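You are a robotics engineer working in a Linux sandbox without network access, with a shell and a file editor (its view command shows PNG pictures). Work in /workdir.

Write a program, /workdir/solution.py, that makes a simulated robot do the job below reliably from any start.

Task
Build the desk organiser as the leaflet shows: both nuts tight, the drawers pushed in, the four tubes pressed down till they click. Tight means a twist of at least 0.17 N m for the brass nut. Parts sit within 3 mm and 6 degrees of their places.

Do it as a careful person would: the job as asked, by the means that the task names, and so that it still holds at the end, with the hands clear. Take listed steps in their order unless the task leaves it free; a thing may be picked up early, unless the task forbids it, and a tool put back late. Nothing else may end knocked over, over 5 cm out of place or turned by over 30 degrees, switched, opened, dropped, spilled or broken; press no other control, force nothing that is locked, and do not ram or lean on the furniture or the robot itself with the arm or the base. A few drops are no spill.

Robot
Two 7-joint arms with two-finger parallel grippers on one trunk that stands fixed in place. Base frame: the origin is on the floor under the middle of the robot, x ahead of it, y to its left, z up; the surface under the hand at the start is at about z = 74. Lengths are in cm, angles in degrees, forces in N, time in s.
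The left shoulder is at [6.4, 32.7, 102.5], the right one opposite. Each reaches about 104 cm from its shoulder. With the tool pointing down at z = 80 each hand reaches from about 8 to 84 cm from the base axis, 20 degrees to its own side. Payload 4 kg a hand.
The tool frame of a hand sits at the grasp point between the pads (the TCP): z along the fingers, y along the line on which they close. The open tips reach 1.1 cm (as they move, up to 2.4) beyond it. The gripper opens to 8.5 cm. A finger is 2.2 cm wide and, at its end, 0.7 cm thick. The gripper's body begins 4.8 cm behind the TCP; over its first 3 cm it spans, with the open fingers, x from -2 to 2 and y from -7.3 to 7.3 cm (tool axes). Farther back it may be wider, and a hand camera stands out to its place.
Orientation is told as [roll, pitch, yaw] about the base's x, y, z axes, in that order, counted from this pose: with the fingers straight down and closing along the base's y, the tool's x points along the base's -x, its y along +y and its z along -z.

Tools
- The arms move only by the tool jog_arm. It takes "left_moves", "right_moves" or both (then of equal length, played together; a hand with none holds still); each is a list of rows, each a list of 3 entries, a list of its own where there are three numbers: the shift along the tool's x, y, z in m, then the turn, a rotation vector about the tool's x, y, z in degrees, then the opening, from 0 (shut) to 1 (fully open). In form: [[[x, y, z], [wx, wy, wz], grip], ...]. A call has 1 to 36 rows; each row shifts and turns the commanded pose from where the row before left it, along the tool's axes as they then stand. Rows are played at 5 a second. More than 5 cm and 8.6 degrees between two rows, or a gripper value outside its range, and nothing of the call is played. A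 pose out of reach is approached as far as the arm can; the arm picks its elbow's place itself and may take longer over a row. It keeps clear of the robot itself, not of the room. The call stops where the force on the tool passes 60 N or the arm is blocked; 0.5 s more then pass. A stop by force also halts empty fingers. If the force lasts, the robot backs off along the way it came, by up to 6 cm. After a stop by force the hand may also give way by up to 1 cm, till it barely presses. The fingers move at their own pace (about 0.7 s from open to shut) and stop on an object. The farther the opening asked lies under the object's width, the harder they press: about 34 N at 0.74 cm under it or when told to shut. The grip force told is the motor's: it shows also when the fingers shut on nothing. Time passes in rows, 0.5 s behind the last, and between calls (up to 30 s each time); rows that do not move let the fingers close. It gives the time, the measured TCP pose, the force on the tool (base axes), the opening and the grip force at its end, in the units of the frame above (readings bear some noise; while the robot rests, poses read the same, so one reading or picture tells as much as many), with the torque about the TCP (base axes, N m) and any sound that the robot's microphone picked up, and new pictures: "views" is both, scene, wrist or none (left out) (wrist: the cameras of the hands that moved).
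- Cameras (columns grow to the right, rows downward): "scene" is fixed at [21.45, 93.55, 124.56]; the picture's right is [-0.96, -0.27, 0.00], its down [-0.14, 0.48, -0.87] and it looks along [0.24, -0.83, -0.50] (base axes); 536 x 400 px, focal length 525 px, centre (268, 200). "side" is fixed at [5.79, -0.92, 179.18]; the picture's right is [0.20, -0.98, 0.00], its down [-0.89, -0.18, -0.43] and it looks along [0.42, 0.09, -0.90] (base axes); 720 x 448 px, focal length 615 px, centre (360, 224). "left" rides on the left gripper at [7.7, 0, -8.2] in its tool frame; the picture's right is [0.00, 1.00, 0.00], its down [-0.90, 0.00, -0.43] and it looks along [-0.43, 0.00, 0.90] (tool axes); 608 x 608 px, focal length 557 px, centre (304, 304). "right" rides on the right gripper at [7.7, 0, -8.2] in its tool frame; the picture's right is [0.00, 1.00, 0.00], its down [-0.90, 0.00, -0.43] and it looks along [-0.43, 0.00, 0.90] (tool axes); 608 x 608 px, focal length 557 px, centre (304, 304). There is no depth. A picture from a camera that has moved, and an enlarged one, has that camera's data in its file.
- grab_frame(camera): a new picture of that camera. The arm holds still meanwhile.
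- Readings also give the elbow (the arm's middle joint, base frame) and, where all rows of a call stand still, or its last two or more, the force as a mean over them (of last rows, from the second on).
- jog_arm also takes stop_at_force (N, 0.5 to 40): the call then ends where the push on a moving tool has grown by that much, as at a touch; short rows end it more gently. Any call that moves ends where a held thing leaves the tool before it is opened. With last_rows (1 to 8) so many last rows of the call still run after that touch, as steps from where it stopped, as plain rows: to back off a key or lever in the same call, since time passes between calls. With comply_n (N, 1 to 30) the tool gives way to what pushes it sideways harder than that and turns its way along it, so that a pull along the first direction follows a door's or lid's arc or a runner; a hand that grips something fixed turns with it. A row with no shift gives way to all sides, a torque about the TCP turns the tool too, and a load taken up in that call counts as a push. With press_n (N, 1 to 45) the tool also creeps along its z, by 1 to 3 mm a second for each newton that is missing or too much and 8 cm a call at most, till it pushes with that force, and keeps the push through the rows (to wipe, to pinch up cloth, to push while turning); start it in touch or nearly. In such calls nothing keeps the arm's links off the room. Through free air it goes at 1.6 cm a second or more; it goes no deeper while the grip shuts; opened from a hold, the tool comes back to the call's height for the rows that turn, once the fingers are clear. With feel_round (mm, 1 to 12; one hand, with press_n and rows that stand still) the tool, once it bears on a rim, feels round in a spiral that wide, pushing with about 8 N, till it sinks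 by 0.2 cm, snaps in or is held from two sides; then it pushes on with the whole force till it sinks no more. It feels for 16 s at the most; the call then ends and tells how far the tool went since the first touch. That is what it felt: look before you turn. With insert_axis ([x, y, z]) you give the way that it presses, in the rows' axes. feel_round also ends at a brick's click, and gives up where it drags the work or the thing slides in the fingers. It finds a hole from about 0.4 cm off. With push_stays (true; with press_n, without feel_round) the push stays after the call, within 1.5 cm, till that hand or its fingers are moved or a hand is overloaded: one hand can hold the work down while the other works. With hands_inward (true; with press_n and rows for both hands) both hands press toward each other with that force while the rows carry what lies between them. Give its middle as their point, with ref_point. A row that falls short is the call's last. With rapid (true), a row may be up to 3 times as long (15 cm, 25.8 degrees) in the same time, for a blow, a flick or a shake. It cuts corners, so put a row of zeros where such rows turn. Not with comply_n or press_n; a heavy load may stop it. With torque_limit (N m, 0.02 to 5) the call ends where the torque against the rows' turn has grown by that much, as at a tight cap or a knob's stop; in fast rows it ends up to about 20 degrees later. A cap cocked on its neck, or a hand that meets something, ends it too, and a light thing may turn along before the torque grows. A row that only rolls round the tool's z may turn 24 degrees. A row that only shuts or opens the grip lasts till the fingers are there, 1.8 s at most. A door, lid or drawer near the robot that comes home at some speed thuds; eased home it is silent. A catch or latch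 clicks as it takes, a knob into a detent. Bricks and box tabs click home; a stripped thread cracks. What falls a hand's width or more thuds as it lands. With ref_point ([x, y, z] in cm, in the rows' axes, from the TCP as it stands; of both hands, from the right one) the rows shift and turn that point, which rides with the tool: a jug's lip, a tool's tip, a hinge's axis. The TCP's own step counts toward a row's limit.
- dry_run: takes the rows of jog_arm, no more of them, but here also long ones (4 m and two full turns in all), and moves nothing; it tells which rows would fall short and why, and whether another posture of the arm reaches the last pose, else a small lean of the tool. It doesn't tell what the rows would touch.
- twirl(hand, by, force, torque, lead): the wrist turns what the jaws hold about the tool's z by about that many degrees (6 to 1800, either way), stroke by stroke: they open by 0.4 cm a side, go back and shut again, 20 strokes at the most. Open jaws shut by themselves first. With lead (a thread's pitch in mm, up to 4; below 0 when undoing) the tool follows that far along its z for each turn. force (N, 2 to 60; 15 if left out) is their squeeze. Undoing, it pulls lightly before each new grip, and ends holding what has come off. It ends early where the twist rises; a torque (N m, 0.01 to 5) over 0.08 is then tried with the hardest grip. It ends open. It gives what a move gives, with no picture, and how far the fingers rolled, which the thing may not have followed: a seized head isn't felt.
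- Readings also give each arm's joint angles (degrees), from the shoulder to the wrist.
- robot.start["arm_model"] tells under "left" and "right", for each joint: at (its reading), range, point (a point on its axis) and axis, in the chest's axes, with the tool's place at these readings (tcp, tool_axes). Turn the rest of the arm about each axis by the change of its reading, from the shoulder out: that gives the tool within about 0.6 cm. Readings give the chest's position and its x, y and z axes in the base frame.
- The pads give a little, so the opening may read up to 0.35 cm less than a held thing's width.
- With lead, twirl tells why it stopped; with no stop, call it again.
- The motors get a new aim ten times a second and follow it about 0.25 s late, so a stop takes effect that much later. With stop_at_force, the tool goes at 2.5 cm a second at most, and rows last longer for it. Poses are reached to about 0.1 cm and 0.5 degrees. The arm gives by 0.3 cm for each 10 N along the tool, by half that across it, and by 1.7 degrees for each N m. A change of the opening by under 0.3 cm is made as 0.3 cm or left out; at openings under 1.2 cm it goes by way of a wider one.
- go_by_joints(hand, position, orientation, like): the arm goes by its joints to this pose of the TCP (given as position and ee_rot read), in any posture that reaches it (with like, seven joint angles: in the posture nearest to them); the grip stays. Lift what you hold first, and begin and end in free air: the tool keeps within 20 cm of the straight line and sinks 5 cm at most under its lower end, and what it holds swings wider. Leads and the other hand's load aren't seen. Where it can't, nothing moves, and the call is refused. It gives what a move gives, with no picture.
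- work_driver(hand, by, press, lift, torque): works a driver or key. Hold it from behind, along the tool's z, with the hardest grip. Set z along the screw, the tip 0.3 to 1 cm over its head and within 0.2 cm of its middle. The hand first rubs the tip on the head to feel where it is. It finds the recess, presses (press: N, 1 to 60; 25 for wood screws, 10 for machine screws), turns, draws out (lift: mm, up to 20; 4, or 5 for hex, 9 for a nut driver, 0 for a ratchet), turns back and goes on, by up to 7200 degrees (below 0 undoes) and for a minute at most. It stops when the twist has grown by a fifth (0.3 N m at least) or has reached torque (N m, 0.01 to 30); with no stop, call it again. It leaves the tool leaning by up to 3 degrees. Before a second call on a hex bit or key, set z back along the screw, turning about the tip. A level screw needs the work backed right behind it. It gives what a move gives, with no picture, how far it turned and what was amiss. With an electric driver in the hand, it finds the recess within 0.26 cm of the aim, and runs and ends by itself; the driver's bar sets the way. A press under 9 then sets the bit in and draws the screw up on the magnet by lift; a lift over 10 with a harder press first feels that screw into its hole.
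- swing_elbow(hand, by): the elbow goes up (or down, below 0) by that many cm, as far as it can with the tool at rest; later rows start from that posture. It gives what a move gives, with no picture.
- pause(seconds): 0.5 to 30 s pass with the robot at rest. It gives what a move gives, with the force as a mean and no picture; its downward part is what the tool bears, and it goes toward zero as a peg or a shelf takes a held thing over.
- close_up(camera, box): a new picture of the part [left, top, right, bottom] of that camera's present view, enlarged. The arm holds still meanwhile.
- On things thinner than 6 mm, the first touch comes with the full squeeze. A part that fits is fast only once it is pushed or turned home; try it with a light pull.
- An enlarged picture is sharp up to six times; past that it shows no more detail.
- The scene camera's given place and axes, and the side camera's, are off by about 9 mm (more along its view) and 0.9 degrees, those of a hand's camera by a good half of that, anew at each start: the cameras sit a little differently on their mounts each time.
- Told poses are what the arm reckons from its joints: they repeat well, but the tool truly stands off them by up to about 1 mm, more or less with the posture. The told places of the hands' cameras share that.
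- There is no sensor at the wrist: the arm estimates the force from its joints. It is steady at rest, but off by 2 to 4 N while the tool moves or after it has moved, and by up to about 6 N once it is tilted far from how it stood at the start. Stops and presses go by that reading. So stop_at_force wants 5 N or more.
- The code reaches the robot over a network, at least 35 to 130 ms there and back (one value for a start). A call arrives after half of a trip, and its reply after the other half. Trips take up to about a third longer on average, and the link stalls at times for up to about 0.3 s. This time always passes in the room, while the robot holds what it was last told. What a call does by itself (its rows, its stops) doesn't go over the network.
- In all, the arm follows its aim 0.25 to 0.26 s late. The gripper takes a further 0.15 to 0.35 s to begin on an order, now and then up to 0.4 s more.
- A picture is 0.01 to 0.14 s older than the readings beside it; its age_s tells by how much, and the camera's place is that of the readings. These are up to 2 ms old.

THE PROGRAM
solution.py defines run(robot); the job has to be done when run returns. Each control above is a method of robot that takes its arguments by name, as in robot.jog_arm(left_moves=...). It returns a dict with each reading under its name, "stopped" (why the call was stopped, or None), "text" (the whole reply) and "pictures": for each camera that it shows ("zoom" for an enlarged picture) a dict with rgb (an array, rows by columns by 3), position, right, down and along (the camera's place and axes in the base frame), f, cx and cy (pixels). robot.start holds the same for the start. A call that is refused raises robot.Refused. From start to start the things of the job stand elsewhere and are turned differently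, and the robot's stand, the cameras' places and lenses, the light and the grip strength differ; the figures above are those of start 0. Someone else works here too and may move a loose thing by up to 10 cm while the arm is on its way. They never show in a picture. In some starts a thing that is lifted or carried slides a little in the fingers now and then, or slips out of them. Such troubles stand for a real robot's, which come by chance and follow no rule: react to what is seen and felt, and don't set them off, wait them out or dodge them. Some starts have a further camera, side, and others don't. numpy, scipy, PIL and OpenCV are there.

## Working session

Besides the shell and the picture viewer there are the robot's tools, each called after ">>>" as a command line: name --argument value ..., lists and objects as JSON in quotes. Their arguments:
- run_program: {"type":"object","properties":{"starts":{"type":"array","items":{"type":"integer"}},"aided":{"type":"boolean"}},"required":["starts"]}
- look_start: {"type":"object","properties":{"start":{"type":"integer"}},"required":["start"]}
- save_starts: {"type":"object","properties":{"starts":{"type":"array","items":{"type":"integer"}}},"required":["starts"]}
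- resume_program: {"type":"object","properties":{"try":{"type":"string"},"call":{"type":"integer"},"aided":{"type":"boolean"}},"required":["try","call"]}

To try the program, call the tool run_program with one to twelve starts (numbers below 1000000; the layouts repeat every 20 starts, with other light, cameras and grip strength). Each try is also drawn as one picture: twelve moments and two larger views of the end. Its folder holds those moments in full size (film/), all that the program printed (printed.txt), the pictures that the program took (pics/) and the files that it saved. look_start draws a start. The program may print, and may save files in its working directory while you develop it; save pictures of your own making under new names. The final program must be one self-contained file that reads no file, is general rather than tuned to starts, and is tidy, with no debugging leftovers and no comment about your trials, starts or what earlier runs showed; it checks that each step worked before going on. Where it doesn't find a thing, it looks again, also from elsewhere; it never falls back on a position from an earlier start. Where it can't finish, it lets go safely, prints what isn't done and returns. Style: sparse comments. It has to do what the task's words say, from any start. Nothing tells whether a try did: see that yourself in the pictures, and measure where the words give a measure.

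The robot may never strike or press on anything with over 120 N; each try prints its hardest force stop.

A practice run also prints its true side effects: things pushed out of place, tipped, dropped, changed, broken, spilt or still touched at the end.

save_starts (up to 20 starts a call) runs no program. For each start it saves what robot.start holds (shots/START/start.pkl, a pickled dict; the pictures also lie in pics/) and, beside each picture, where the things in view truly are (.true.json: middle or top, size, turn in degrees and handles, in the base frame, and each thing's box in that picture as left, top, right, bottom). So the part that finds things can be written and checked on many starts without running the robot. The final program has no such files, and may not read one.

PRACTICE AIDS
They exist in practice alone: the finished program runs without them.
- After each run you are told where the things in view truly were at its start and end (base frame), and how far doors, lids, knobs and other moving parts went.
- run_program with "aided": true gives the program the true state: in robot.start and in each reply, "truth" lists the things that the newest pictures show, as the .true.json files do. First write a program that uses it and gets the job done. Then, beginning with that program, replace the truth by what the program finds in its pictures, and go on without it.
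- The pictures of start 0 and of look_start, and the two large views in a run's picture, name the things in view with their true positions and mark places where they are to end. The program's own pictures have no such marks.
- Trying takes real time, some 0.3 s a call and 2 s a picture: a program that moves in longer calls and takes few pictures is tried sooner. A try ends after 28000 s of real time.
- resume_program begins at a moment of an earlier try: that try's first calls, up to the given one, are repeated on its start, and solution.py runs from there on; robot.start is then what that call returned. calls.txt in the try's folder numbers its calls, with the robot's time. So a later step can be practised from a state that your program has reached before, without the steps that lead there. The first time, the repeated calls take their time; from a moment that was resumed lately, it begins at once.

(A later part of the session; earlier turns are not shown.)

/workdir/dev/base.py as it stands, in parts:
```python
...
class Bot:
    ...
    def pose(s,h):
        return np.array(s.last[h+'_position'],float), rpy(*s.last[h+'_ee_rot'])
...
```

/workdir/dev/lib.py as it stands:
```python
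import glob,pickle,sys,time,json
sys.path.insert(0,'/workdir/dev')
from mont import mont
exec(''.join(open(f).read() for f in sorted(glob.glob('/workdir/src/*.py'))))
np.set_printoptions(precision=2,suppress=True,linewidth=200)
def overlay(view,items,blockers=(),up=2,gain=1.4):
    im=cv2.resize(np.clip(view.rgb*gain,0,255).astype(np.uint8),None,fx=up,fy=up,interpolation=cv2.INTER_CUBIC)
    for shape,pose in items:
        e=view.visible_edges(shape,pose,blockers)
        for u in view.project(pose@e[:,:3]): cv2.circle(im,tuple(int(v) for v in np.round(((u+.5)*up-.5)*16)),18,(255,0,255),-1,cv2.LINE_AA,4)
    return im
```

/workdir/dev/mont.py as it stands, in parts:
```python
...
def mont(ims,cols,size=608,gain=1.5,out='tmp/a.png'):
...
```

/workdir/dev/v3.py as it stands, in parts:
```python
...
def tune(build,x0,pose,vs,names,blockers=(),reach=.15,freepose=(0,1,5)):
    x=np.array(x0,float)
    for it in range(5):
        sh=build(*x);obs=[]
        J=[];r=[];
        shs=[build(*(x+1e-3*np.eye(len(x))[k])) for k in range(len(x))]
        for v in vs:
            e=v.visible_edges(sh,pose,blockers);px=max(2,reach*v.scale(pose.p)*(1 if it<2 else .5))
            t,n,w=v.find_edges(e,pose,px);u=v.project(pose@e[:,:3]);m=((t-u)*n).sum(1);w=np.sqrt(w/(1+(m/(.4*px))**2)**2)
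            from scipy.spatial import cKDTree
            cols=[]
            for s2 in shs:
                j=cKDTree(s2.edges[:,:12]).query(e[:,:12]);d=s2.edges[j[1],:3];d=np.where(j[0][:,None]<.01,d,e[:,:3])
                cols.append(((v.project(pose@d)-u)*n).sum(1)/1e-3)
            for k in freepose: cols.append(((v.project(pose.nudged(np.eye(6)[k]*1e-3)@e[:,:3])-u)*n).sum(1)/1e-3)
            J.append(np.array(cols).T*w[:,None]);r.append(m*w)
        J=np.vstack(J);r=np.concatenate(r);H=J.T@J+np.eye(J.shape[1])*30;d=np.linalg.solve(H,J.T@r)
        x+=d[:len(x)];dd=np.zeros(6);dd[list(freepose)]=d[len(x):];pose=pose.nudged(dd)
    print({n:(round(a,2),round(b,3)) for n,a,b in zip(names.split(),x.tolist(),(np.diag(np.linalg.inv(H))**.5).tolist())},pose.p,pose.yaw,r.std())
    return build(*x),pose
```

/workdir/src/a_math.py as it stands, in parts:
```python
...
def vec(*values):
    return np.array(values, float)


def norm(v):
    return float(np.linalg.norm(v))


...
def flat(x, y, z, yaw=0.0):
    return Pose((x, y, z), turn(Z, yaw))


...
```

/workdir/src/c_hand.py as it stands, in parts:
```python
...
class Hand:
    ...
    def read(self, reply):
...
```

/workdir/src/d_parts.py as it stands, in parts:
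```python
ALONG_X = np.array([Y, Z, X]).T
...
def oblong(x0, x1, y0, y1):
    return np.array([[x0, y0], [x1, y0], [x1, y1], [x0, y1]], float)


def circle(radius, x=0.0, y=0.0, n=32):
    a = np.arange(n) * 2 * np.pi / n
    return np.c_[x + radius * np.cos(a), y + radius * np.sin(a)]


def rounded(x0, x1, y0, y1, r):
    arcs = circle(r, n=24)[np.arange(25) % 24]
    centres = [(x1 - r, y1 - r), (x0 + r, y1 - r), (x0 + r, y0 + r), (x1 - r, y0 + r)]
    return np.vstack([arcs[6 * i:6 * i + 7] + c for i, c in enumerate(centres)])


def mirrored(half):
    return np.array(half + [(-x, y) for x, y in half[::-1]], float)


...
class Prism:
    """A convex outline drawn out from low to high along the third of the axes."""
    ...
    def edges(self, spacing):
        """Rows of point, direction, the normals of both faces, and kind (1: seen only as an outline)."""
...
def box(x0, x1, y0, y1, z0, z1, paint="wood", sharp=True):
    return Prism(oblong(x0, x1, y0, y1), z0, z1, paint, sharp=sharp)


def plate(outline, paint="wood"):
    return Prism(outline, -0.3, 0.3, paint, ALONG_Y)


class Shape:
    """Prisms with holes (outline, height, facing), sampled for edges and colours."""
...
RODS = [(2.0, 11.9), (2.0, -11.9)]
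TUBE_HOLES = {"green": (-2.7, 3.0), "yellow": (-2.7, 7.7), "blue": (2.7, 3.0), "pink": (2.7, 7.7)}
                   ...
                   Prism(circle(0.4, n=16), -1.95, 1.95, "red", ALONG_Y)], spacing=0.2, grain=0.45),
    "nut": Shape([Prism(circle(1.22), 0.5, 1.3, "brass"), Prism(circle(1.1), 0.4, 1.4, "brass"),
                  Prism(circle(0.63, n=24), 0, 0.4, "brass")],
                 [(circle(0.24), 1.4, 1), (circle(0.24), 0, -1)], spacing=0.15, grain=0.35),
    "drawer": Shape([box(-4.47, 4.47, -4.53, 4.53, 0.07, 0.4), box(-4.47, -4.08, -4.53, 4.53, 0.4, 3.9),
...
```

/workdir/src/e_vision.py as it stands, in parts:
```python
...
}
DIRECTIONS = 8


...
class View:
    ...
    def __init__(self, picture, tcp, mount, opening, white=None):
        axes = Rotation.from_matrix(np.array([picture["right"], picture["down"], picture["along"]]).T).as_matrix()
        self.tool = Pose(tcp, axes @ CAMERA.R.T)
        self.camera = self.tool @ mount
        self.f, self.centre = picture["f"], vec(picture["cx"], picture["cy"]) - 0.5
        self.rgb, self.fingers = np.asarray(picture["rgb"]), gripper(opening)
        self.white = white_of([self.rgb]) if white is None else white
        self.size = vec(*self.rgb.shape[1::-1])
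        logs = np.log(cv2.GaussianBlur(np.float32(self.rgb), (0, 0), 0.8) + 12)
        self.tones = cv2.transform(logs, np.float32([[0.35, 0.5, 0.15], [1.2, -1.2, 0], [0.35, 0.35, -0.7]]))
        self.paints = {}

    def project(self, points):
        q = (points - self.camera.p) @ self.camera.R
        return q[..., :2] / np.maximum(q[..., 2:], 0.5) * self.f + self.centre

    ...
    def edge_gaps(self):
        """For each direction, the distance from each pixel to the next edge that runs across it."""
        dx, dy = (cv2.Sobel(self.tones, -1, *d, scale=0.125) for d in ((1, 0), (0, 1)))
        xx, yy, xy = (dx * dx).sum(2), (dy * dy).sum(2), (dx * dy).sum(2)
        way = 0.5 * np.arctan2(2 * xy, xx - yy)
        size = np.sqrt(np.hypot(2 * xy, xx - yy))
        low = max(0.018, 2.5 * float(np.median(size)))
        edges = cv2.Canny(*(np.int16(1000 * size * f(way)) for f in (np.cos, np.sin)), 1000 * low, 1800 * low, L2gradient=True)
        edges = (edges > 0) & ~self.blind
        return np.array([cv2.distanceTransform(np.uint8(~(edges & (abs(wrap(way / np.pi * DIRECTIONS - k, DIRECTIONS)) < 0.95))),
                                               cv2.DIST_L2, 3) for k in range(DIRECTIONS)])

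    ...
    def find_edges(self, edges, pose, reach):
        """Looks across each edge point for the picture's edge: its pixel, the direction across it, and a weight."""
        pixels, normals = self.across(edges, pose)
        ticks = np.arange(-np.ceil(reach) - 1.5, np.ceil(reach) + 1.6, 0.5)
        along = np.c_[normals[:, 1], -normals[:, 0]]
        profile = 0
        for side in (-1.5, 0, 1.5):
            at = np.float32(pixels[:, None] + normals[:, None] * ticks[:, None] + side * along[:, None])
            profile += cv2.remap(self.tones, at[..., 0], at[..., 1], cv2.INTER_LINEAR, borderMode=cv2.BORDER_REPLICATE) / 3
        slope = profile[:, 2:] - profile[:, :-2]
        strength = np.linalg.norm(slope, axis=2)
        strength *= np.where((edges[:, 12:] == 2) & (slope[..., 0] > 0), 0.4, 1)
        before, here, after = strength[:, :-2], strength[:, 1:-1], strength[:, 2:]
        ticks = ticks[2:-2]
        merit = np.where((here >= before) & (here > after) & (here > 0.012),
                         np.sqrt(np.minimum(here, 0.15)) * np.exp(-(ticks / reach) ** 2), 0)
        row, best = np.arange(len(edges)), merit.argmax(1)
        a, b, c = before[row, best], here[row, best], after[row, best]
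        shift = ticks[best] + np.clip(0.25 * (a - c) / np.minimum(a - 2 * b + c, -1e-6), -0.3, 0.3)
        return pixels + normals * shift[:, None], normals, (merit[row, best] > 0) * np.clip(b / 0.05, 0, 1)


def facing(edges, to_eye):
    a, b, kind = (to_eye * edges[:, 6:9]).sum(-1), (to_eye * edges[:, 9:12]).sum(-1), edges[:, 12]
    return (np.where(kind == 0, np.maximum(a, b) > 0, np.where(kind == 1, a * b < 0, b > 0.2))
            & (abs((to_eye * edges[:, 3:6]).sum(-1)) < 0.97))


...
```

View /workdir/tmp/a.png

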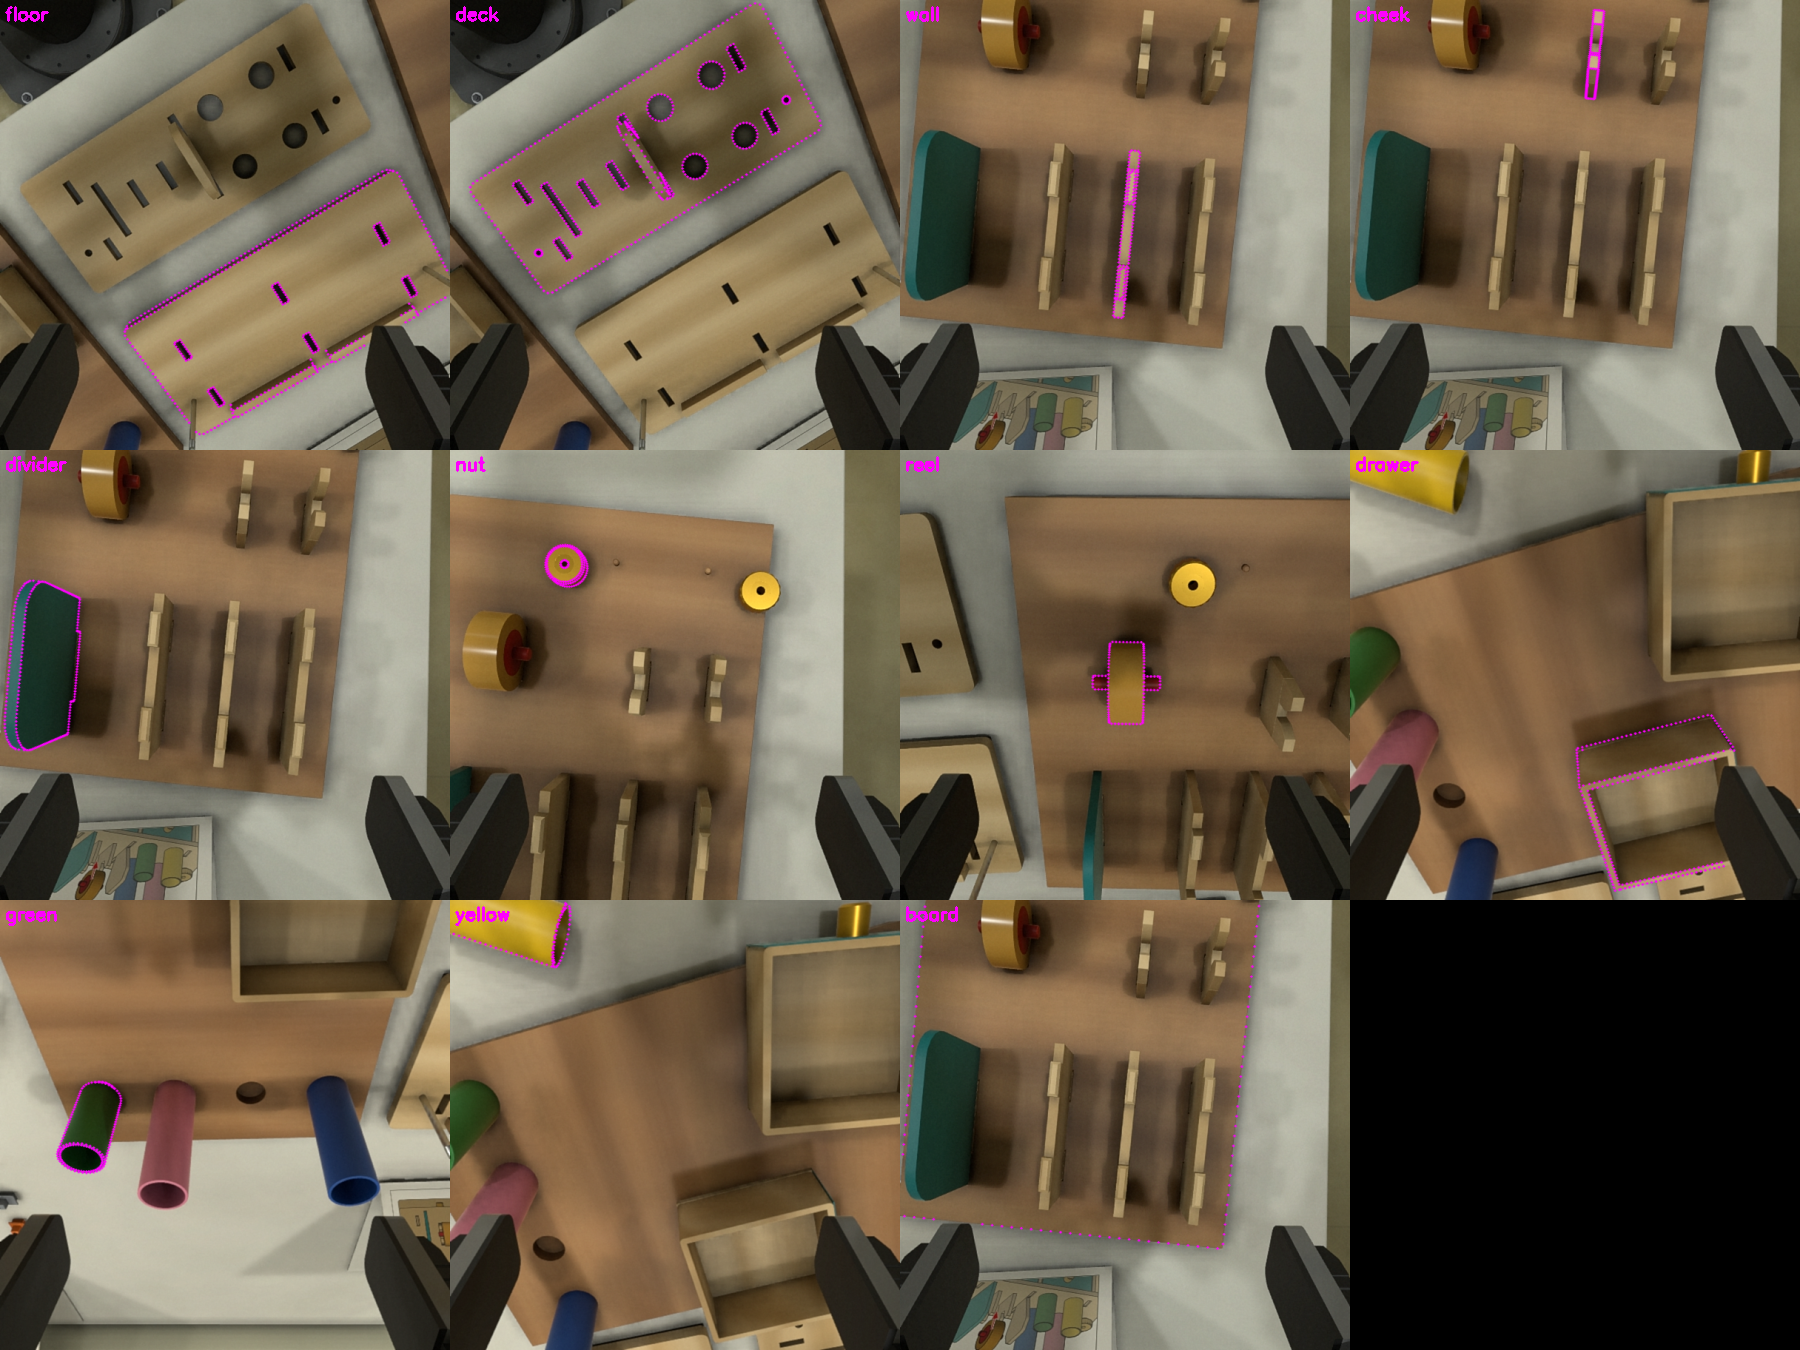

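```bash
cd /workdir; cat > tmp/t2.py <<'E'
exec(open('dev/v3.py').read())
B=[(SHAPES['board'],flat(50.12,39.2,74,-5.3),-.03),(SHAPES['board'],flat(48.1,-16.95,74,2.2),-.03)]
def dv(w,h,r): 
    a=np.radians(np.arange(0,91,15));return Shape([plate(mirrored([(w,0)]+[(w-r+r*np.cos(t),h-r+r*np.sin(t)) for t in a]),'teal')],spacing=.2)
sh,P=tune(dv,[4.8,7.5,2],flat(56.9,31.2,75.28,-5.3),[V[k] for k in('dividerl','dividerzl','walltopl','rodl','reell')],'w h r',B,reach=.3)
out=[('d',overlay(V[v],[(sh,P)],B,up=1)) for v in('dividerzl',)]
def tb(L,r,ri): return Shape([Prism(circle(r),0,L,'green')],[(circle(ri),L,1)])
for nm,L,p in(('green',6,(58.85,-25)),('pink',9,(58.5,-19.3)),('blue',9,(58,-8.1))):
    sh,P=tune(tb,[L,1.5,1.34],flat(*p,75.28),[V[k] for k in('tubesr','tubeszr','drawerfrontr','tubelier')],nm+' r ri',B,reach=.3,freepose=(0,1))
    if nm=='green':out+=[('d',overlay(V[v],[(sh,P)],B,up=1)) for v in('tubeszr',)]
f=Fit(SHAPES['reel'],flat(44.62,34.46,76.9,-5.3),[V['reelzl'],V['walltopl']],pr,B);print(f.pose.p,f.support)
out+=[('r',overlay(V['reelzl'],[(SHAPES['reel'],f.pose)],B,up=1))]
o5={t:p for t,h,p,r in pickle.load(open('runs/005_start0/survey.pkl','rb'))}
f=Fit(SHAPES['nut'],flat(39.23,38.53,75.3),[V['nutsidezl'],V['reell'],V['cheektopl']],pr,B);print(f.pose.p,f.support)
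u=V['nutsidezl'].project(f.pose.p).astype(int);print(u)
out+=[('n',o5['nut0']['rgb']*1.5),('n',o5['nutgrip']['rgb'][350:550,200:400].repeat(3,0).repeat(3,1)*1.5),('n',o5['cheekgrip']['rgb'][20:220,0:200].repeat(3,0).repeat(3,1)*1.2)]
mont(out,3,gain=1)
E
python tmp/t2.py
```

```text
{'w': (4.76, 0.004), 'h': (7.5, 0.004), 'r': (1.91, 0.018)} [56.88 31.27 75.28] -5.292503480963421 0.47728614838875993
{'green': (6.03, 0.012), 'r': (1.46, 0.004), 'ri': (1.31, 0.007)} [ 58.67 -24.92  75.28] 0.0 0.40597202051389436
{'pink': (8.98, 0.007), 'r': (1.48, 0.003), 'ri': (1.3, 0.006)} [ 58.45 -19.32  75.28] 0.0 0.3429414194200711
{'blue': (8.96, 0.008), 'r': (1.46, 0.003), 'ri': (1.29, 0.006)} [58.   -8.14 75.28] 0.0 0.3437688173069467
[44.65 34.45 76.89] 0.8829268292682927
[39.21 38.52 75.28] 0.6870748299319728
[-961 -502]
```

View /workdir/tmp/a.png

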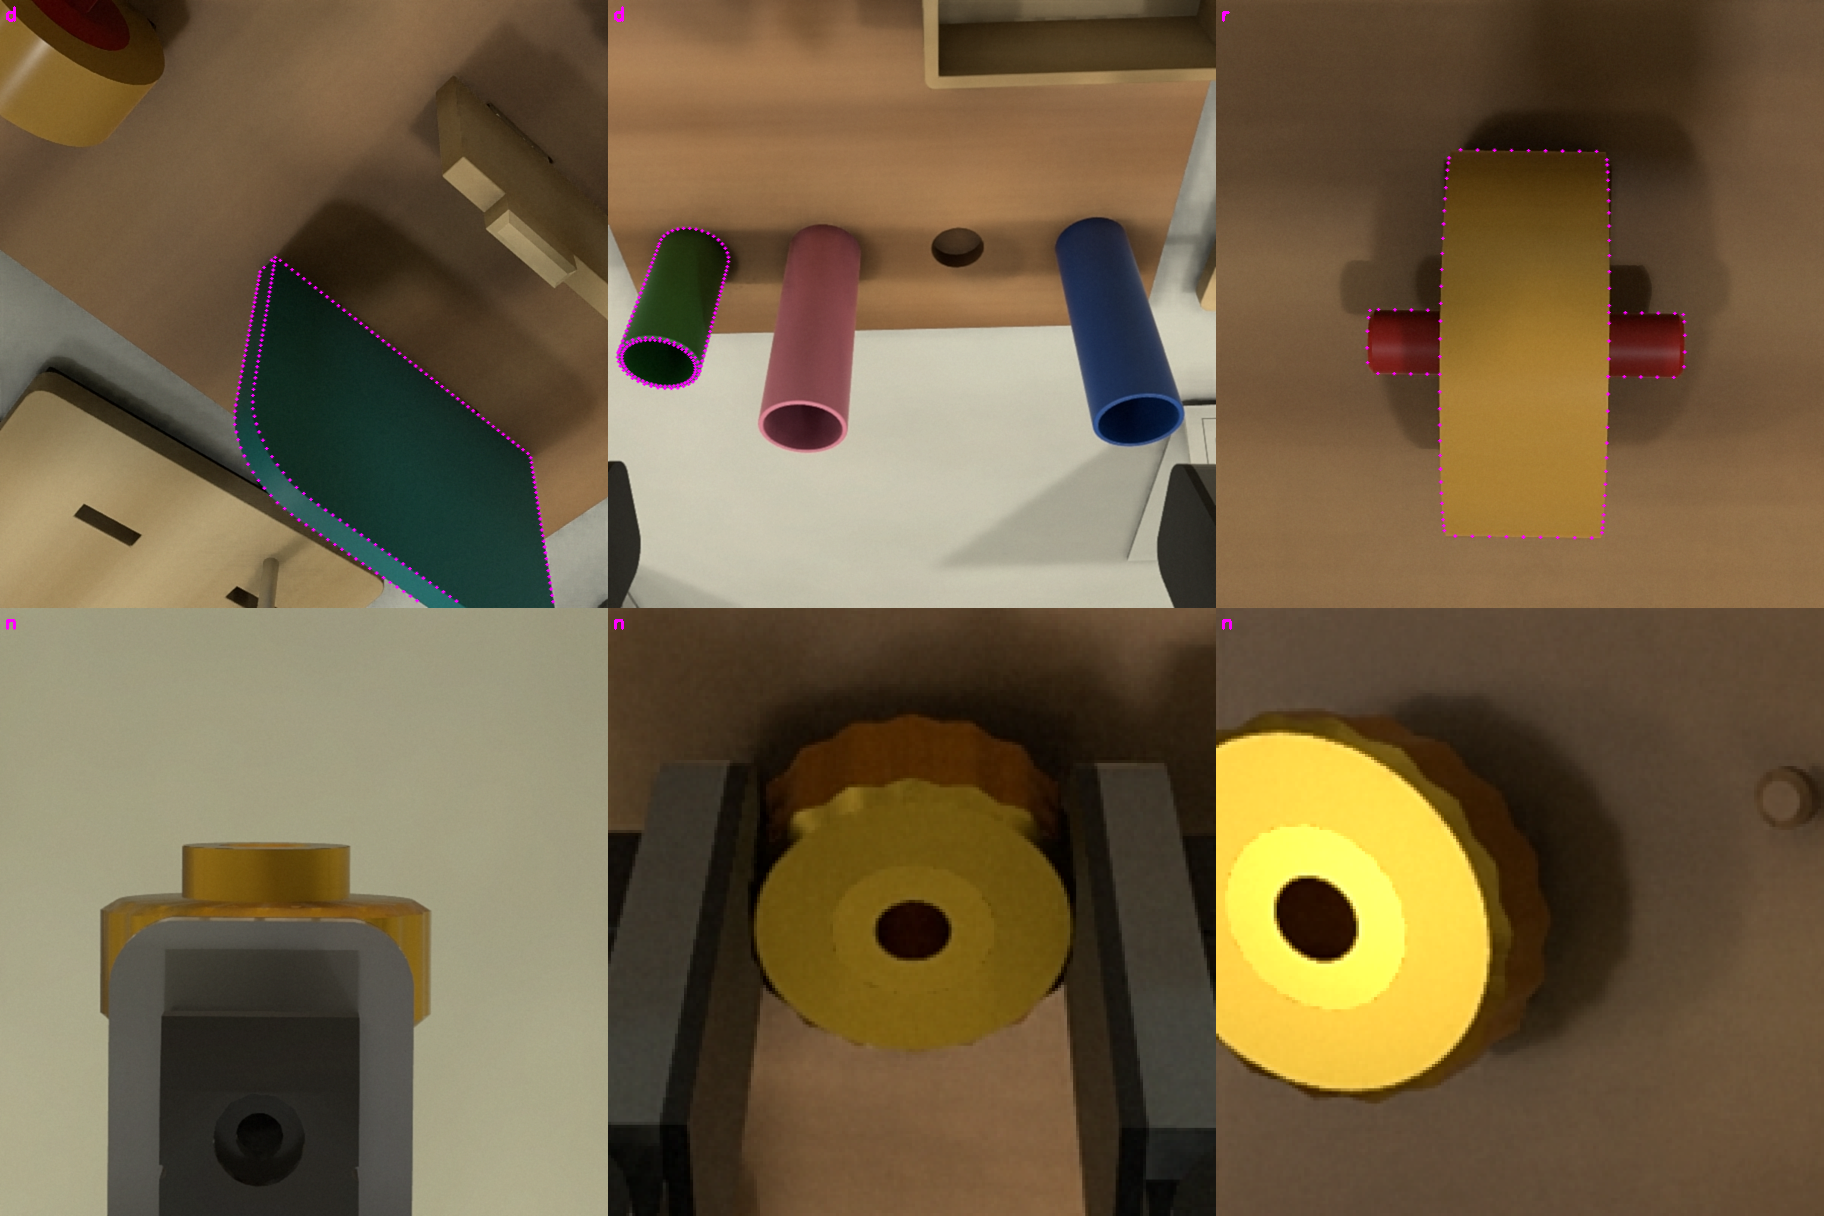

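```bash
cd /workdir; python - <<'E'
s=open('src/e_vision.py').read()
s=s.replace('''        logs = np.log(cv2.GaussianBlur(np.float32(self.rgb), (0, 0), 0.8) + 12)
        self.tones = cv2.transform(logs, np.float32([[0.35, 0.5, 0.15], [1.2, -1.2, 0], [0.35, 0.35, -0.7]]))
''','''        self.smooth = cv2.GaussianBlur(np.float32(self.rgb), (0, 0), 0.8) + 12
''')
s=s.replace('DIRECTIONS = 8\n','TONES = np.float32([[0.35, 0.5, 0.15], [1.2, -1.2, 0], [0.35, 0.35, -0.7]])\nDIRECTIONS = 8\n')
s=s.replace("        dx, dy = (cv2.Sobel(self.tones, -1, *d, scale=0.125)","        tones = cv2.transform(np.log(self.smooth), TONES)\n        dx, dy = (cv2.Sobel(tones, -1, *d, scale=0.125)")
a=s.index("        ticks = np.arange(-np.ceil(reach)");b=s.index("def facing")
s=s[:a]+'''        ticks = np.arange(-np.ceil(reach) - 2.5, np.ceil(reach) + 2.6, 0.5)
        along = np.c_[normals[:, 1], -normals[:, 0]]
        profile = 0
        for side in (-1.5, 0, 1.5):
            at = np.float32(pixels[:, None] + normals[:, None] * ticks[:, None] + side * along[:, None])
            profile += cv2.remap(self.smooth, at[..., 0], at[..., 1], cv2.INTER_CUBIC, borderMode=cv2.BORDER_REPLICATE) / 3
        rise, level, ticks = profile[:, 2:] - profile[:, :-2], profile[:, 1:-1], ticks[1:-1]
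        slope = (rise / level) @ TONES.T
        strength = np.linalg.norm(slope, axis=2) * np.where((edges[:, 12:] == 2) & (slope[..., 0] > 0), 0.4, 1)
        here = strength[:, 3:-3]
        merit = np.where((here >= strength[:, 2:-4]) & (here > strength[:, 4:-2]) & (here > 0.012),
                         np.sqrt(np.minimum(here, 0.15)) * np.exp(-(ticks[3:-3] / reach) ** 2), 0)
        row, best = np.arange(len(edges)), merit.argmax(1) + 3
        weights = (merit.max(1) > 0) * np.clip(strength[row, best] / 0.05, 0, 1)
        # Relative contrast peaks on an edge's dark side; the plain contrast gives its true place.
        near = rise[row[:, None], best[:, None] + np.arange(-3, 4)] / level[row, best][:, None]
        plain = ((near @ TONES.T) * slope[row, best][:, None]).sum(2)
        peak = plain[:, 1:-1].argmax(1) + 1
        a, b, c = (plain[row, peak + k] for k in (-1, 0, 1))
        shift = ticks[best + peak - 3] + np.clip(0.25 * (a - c) / np.minimum(a - 2 * b + c, -1e-9), -0.3, 0.3)
        return pixels + normals * shift[:, None], normals, weights


'''+s[b:]
open('src/e_vision.py','w').write(s)
s=open('src/d_parts.py').read()
s=s.replace("circle(1.22), 0.5, 1.3","circle(1.2), 0.5, 1.3").replace("circle(0.24), 1.4, 1), (circle(0.24)","circle(0.25), 1.4, 1), (circle(0.25)")
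open('src/d_parts.py','w').write(s)
E
sed -i 's/=fit(/=Fit(/g' tmp/t2.py; sed -i '/^o5=/,$d' tmp/t2.py; cat >> tmp/t2.py <<'E'
def wl(a,t,h,tx,tl): return Shape([box(-a,a,-t,t,0,h)]+[p for x in(-tx,tx) for p in [box(x-tl,x+tl,-t,t,h,h+.66),box(x-tl+.14,x+tl-.14,-t+.14,t-.14,h+.66,h+.8)]],spacing=.1)
sh,P=tune(wl,[5,.3,4.2,2.8,1],flat(57.5,37.76,75.28,-5.3),[V[k] for k in('walltopzl','walltopl','wallsidezl','dividerzl','reell')],'a t h tx tl',B)
def ck(a,b,c,d,e,h,h2,h3): return Shape([plate(mirrored([(a,0),(b,h)]))]+[plate(vec((b,h),(c,h3),(d,h3),(e,h2),(e,h))*(s,1)) for s in(1,-1)],spacing=.1)
sh,P=tune(ck,[2.2,2,1.7,.9,.47,2.68,3.6,4.4],flat(46.5,43.3,75.28,-5.3),[V[k] for k in('cheektopzl','cheektopl','wallsidezl','cheeksidezl','nutsidezl','reell')],'a b c d e h h2 h3',B)
def dk(r,sw,sl,a,b,rr): return Shape([Prism(rounded(-a,a,-b,b,.6),0,.9)],[(oblong(x-sl,x+sl,y-sw,y+sw),.9,1) for x in(-2.8,2.8) for y in(-10,10)]+[(circle(r,*h),.9,1) for h in TUBE_HOLES.values()]+[(circle(rr,*h),.9,1) for h in RODS],spacing=.3)
sh,P=tune(dk,[1.025,.32,1.02,5.5,13.5,.3],flat(39.98,10.98,73.98),[V[k] for k in('deckLzl','deckRzl','deckLl','deckRl')],'r sw sl a b rr')
def dr(w,xf,t,h,z0,kz,kr,kx):
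    return Shape([box(-xf,xf,-w,w,z0,.4),box(-xf,-xf+t,-w,w,.4,h),box(xf-t,xf,-w,w,.4,h),box(-xf+t,xf-t,-w,-w+t,.4,h),box(-xf+t,xf-t,w-t,w,.4,h),
      box(-xf-.04,-xf,-w,w,z0,h,'teal'),Prism(circle(kr,0,kz,24),kx,-xf-.04,'brass',ALONG_X)],spacing=.3,grain=.7)
sh,P=tune(dr,[4.53,4.47,.4,3.9,.07,2.2,.7,-5.8],flat(44.1,-11,75.28,2.2),[V[k] for k in V if k.startswith(('drawer',))],'w xf t h z0 kz kr kx')
E
python tmp/t2.py
```

```text
{'w': (4.78, 0.004), 'h': (7.52, 0.004), 'r': (1.9, 0.018)} [56.88 31.28 75.28] -5.37231333602379 0.459093719598337
{'green': (6.06, 0.01), 'r': (1.47, 0.004), 'ri': (1.38, 0.007)} [ 58.67 -24.92  75.28] 0.0 0.3947503880245547
{'pink': (8.99, 0.007), 'r': (1.49, 0.003), 'ri': (1.32, 0.005)} [ 58.44 -19.32  75.28] 0.0 0.2941900528457653
{'blue': (8.99, 0.008), 'r': (1.48, 0.003), 'ri': (1.31, 0.005)} [57.98 -8.15 75.28] 0.0 0.3113216017835046
[44.67 34.45 76.87] 0.9355964216517239
{'a': (4.99, 0.003), 't': (0.3, 0.001), 'h': (4.23, 0.005), 'tx': (2.81, 0.004), 'tl': (1.0, 0.004)} [57.52 37.76 75.28] -5.3249296596405085 0.2941540838109079Traceback (most recent call last):
  File "/workdir/tmp/t2.py", line 16, in <module>
    sh,P=tune(ck,[2.2,2,1.7,.9,.47,2.68,3.6,4.4],flat(46.5,43.3,75.28,-5.3),[V[k] for k in('cheektopzl','cheektopl','wallsidezl','cheeksidezl','nutsidezl','reell')],'a b c d e h h2 h3',B)
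         ~~~~^^^^^^^^^^^^^^^^^^^^^^^^^^^^^^^^^^^^^^^^^^^^^^^^^^^^^^^^^^^^^^^^^^^^^^^^^^^^^^^^^^^^^^^^^^^^^^^^^^^^^^^^^^^^^^^^^^^^^^^^^^^^^^^^^^^^^^^^^^^^^^^^^^^^^^^^^^^^^^^^^^^^^^^^^^^^^^
  File "<string>", line 19, in tune
  File "<string>", line 679, in find_edges
cv2.error: OpenCV(4.12.0) /io/opencv/modules/imgproc/src/imgwarp.cpp:1703: error: (-215:Assertion failed) !_map1.empty() in function 'remap'
```

```bash
cd /workdir; sed -i 's/e=v.visible_edges(sh,pose,blockers);px=/e=v.visible_edges(sh,pose,blockers)\n            if len(e)<4: continue\n            px=/' dev/v3.py; python tmp/t2.py | tail -3
```

```text
{'a': (2.19, 0.004), 'b': (1.99, 0.004), 'c': (1.7, 0.003), 'd': (0.89, 0.004), 'e': (0.45, 0.003), 'h': (2.71, 0.014), 'h2': (3.6, 0.024), 'h3': (4.41, 0.008)} [46.5  43.32 75.28] -5.479811423467017 0.37004654744578747
{'r': (1.03, 0.002), 'sw': (0.32, 0.003), 'sl': (1.02, 0.005), 'a': (5.5, 0.002), 'b': (13.5, 0.003), 'rr': (0.32, 0.005)} [39.98 11.   73.98] 0.06834705873498634 0.24236199690609284
{'w': (4.53, 0.002), 'xf': (4.46, 0.002), 't': (0.38, 0.002), 'h': (3.92, 0.002), 'z0': (0.08, 0.005), 'kz': (2.18, 0.009), 'kr': (0.71, 0.004), 'kx': (-5.79, 0.007)} [ 44.1  -10.99  75.28] 2.254337771430888 0.3500924581469926
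```

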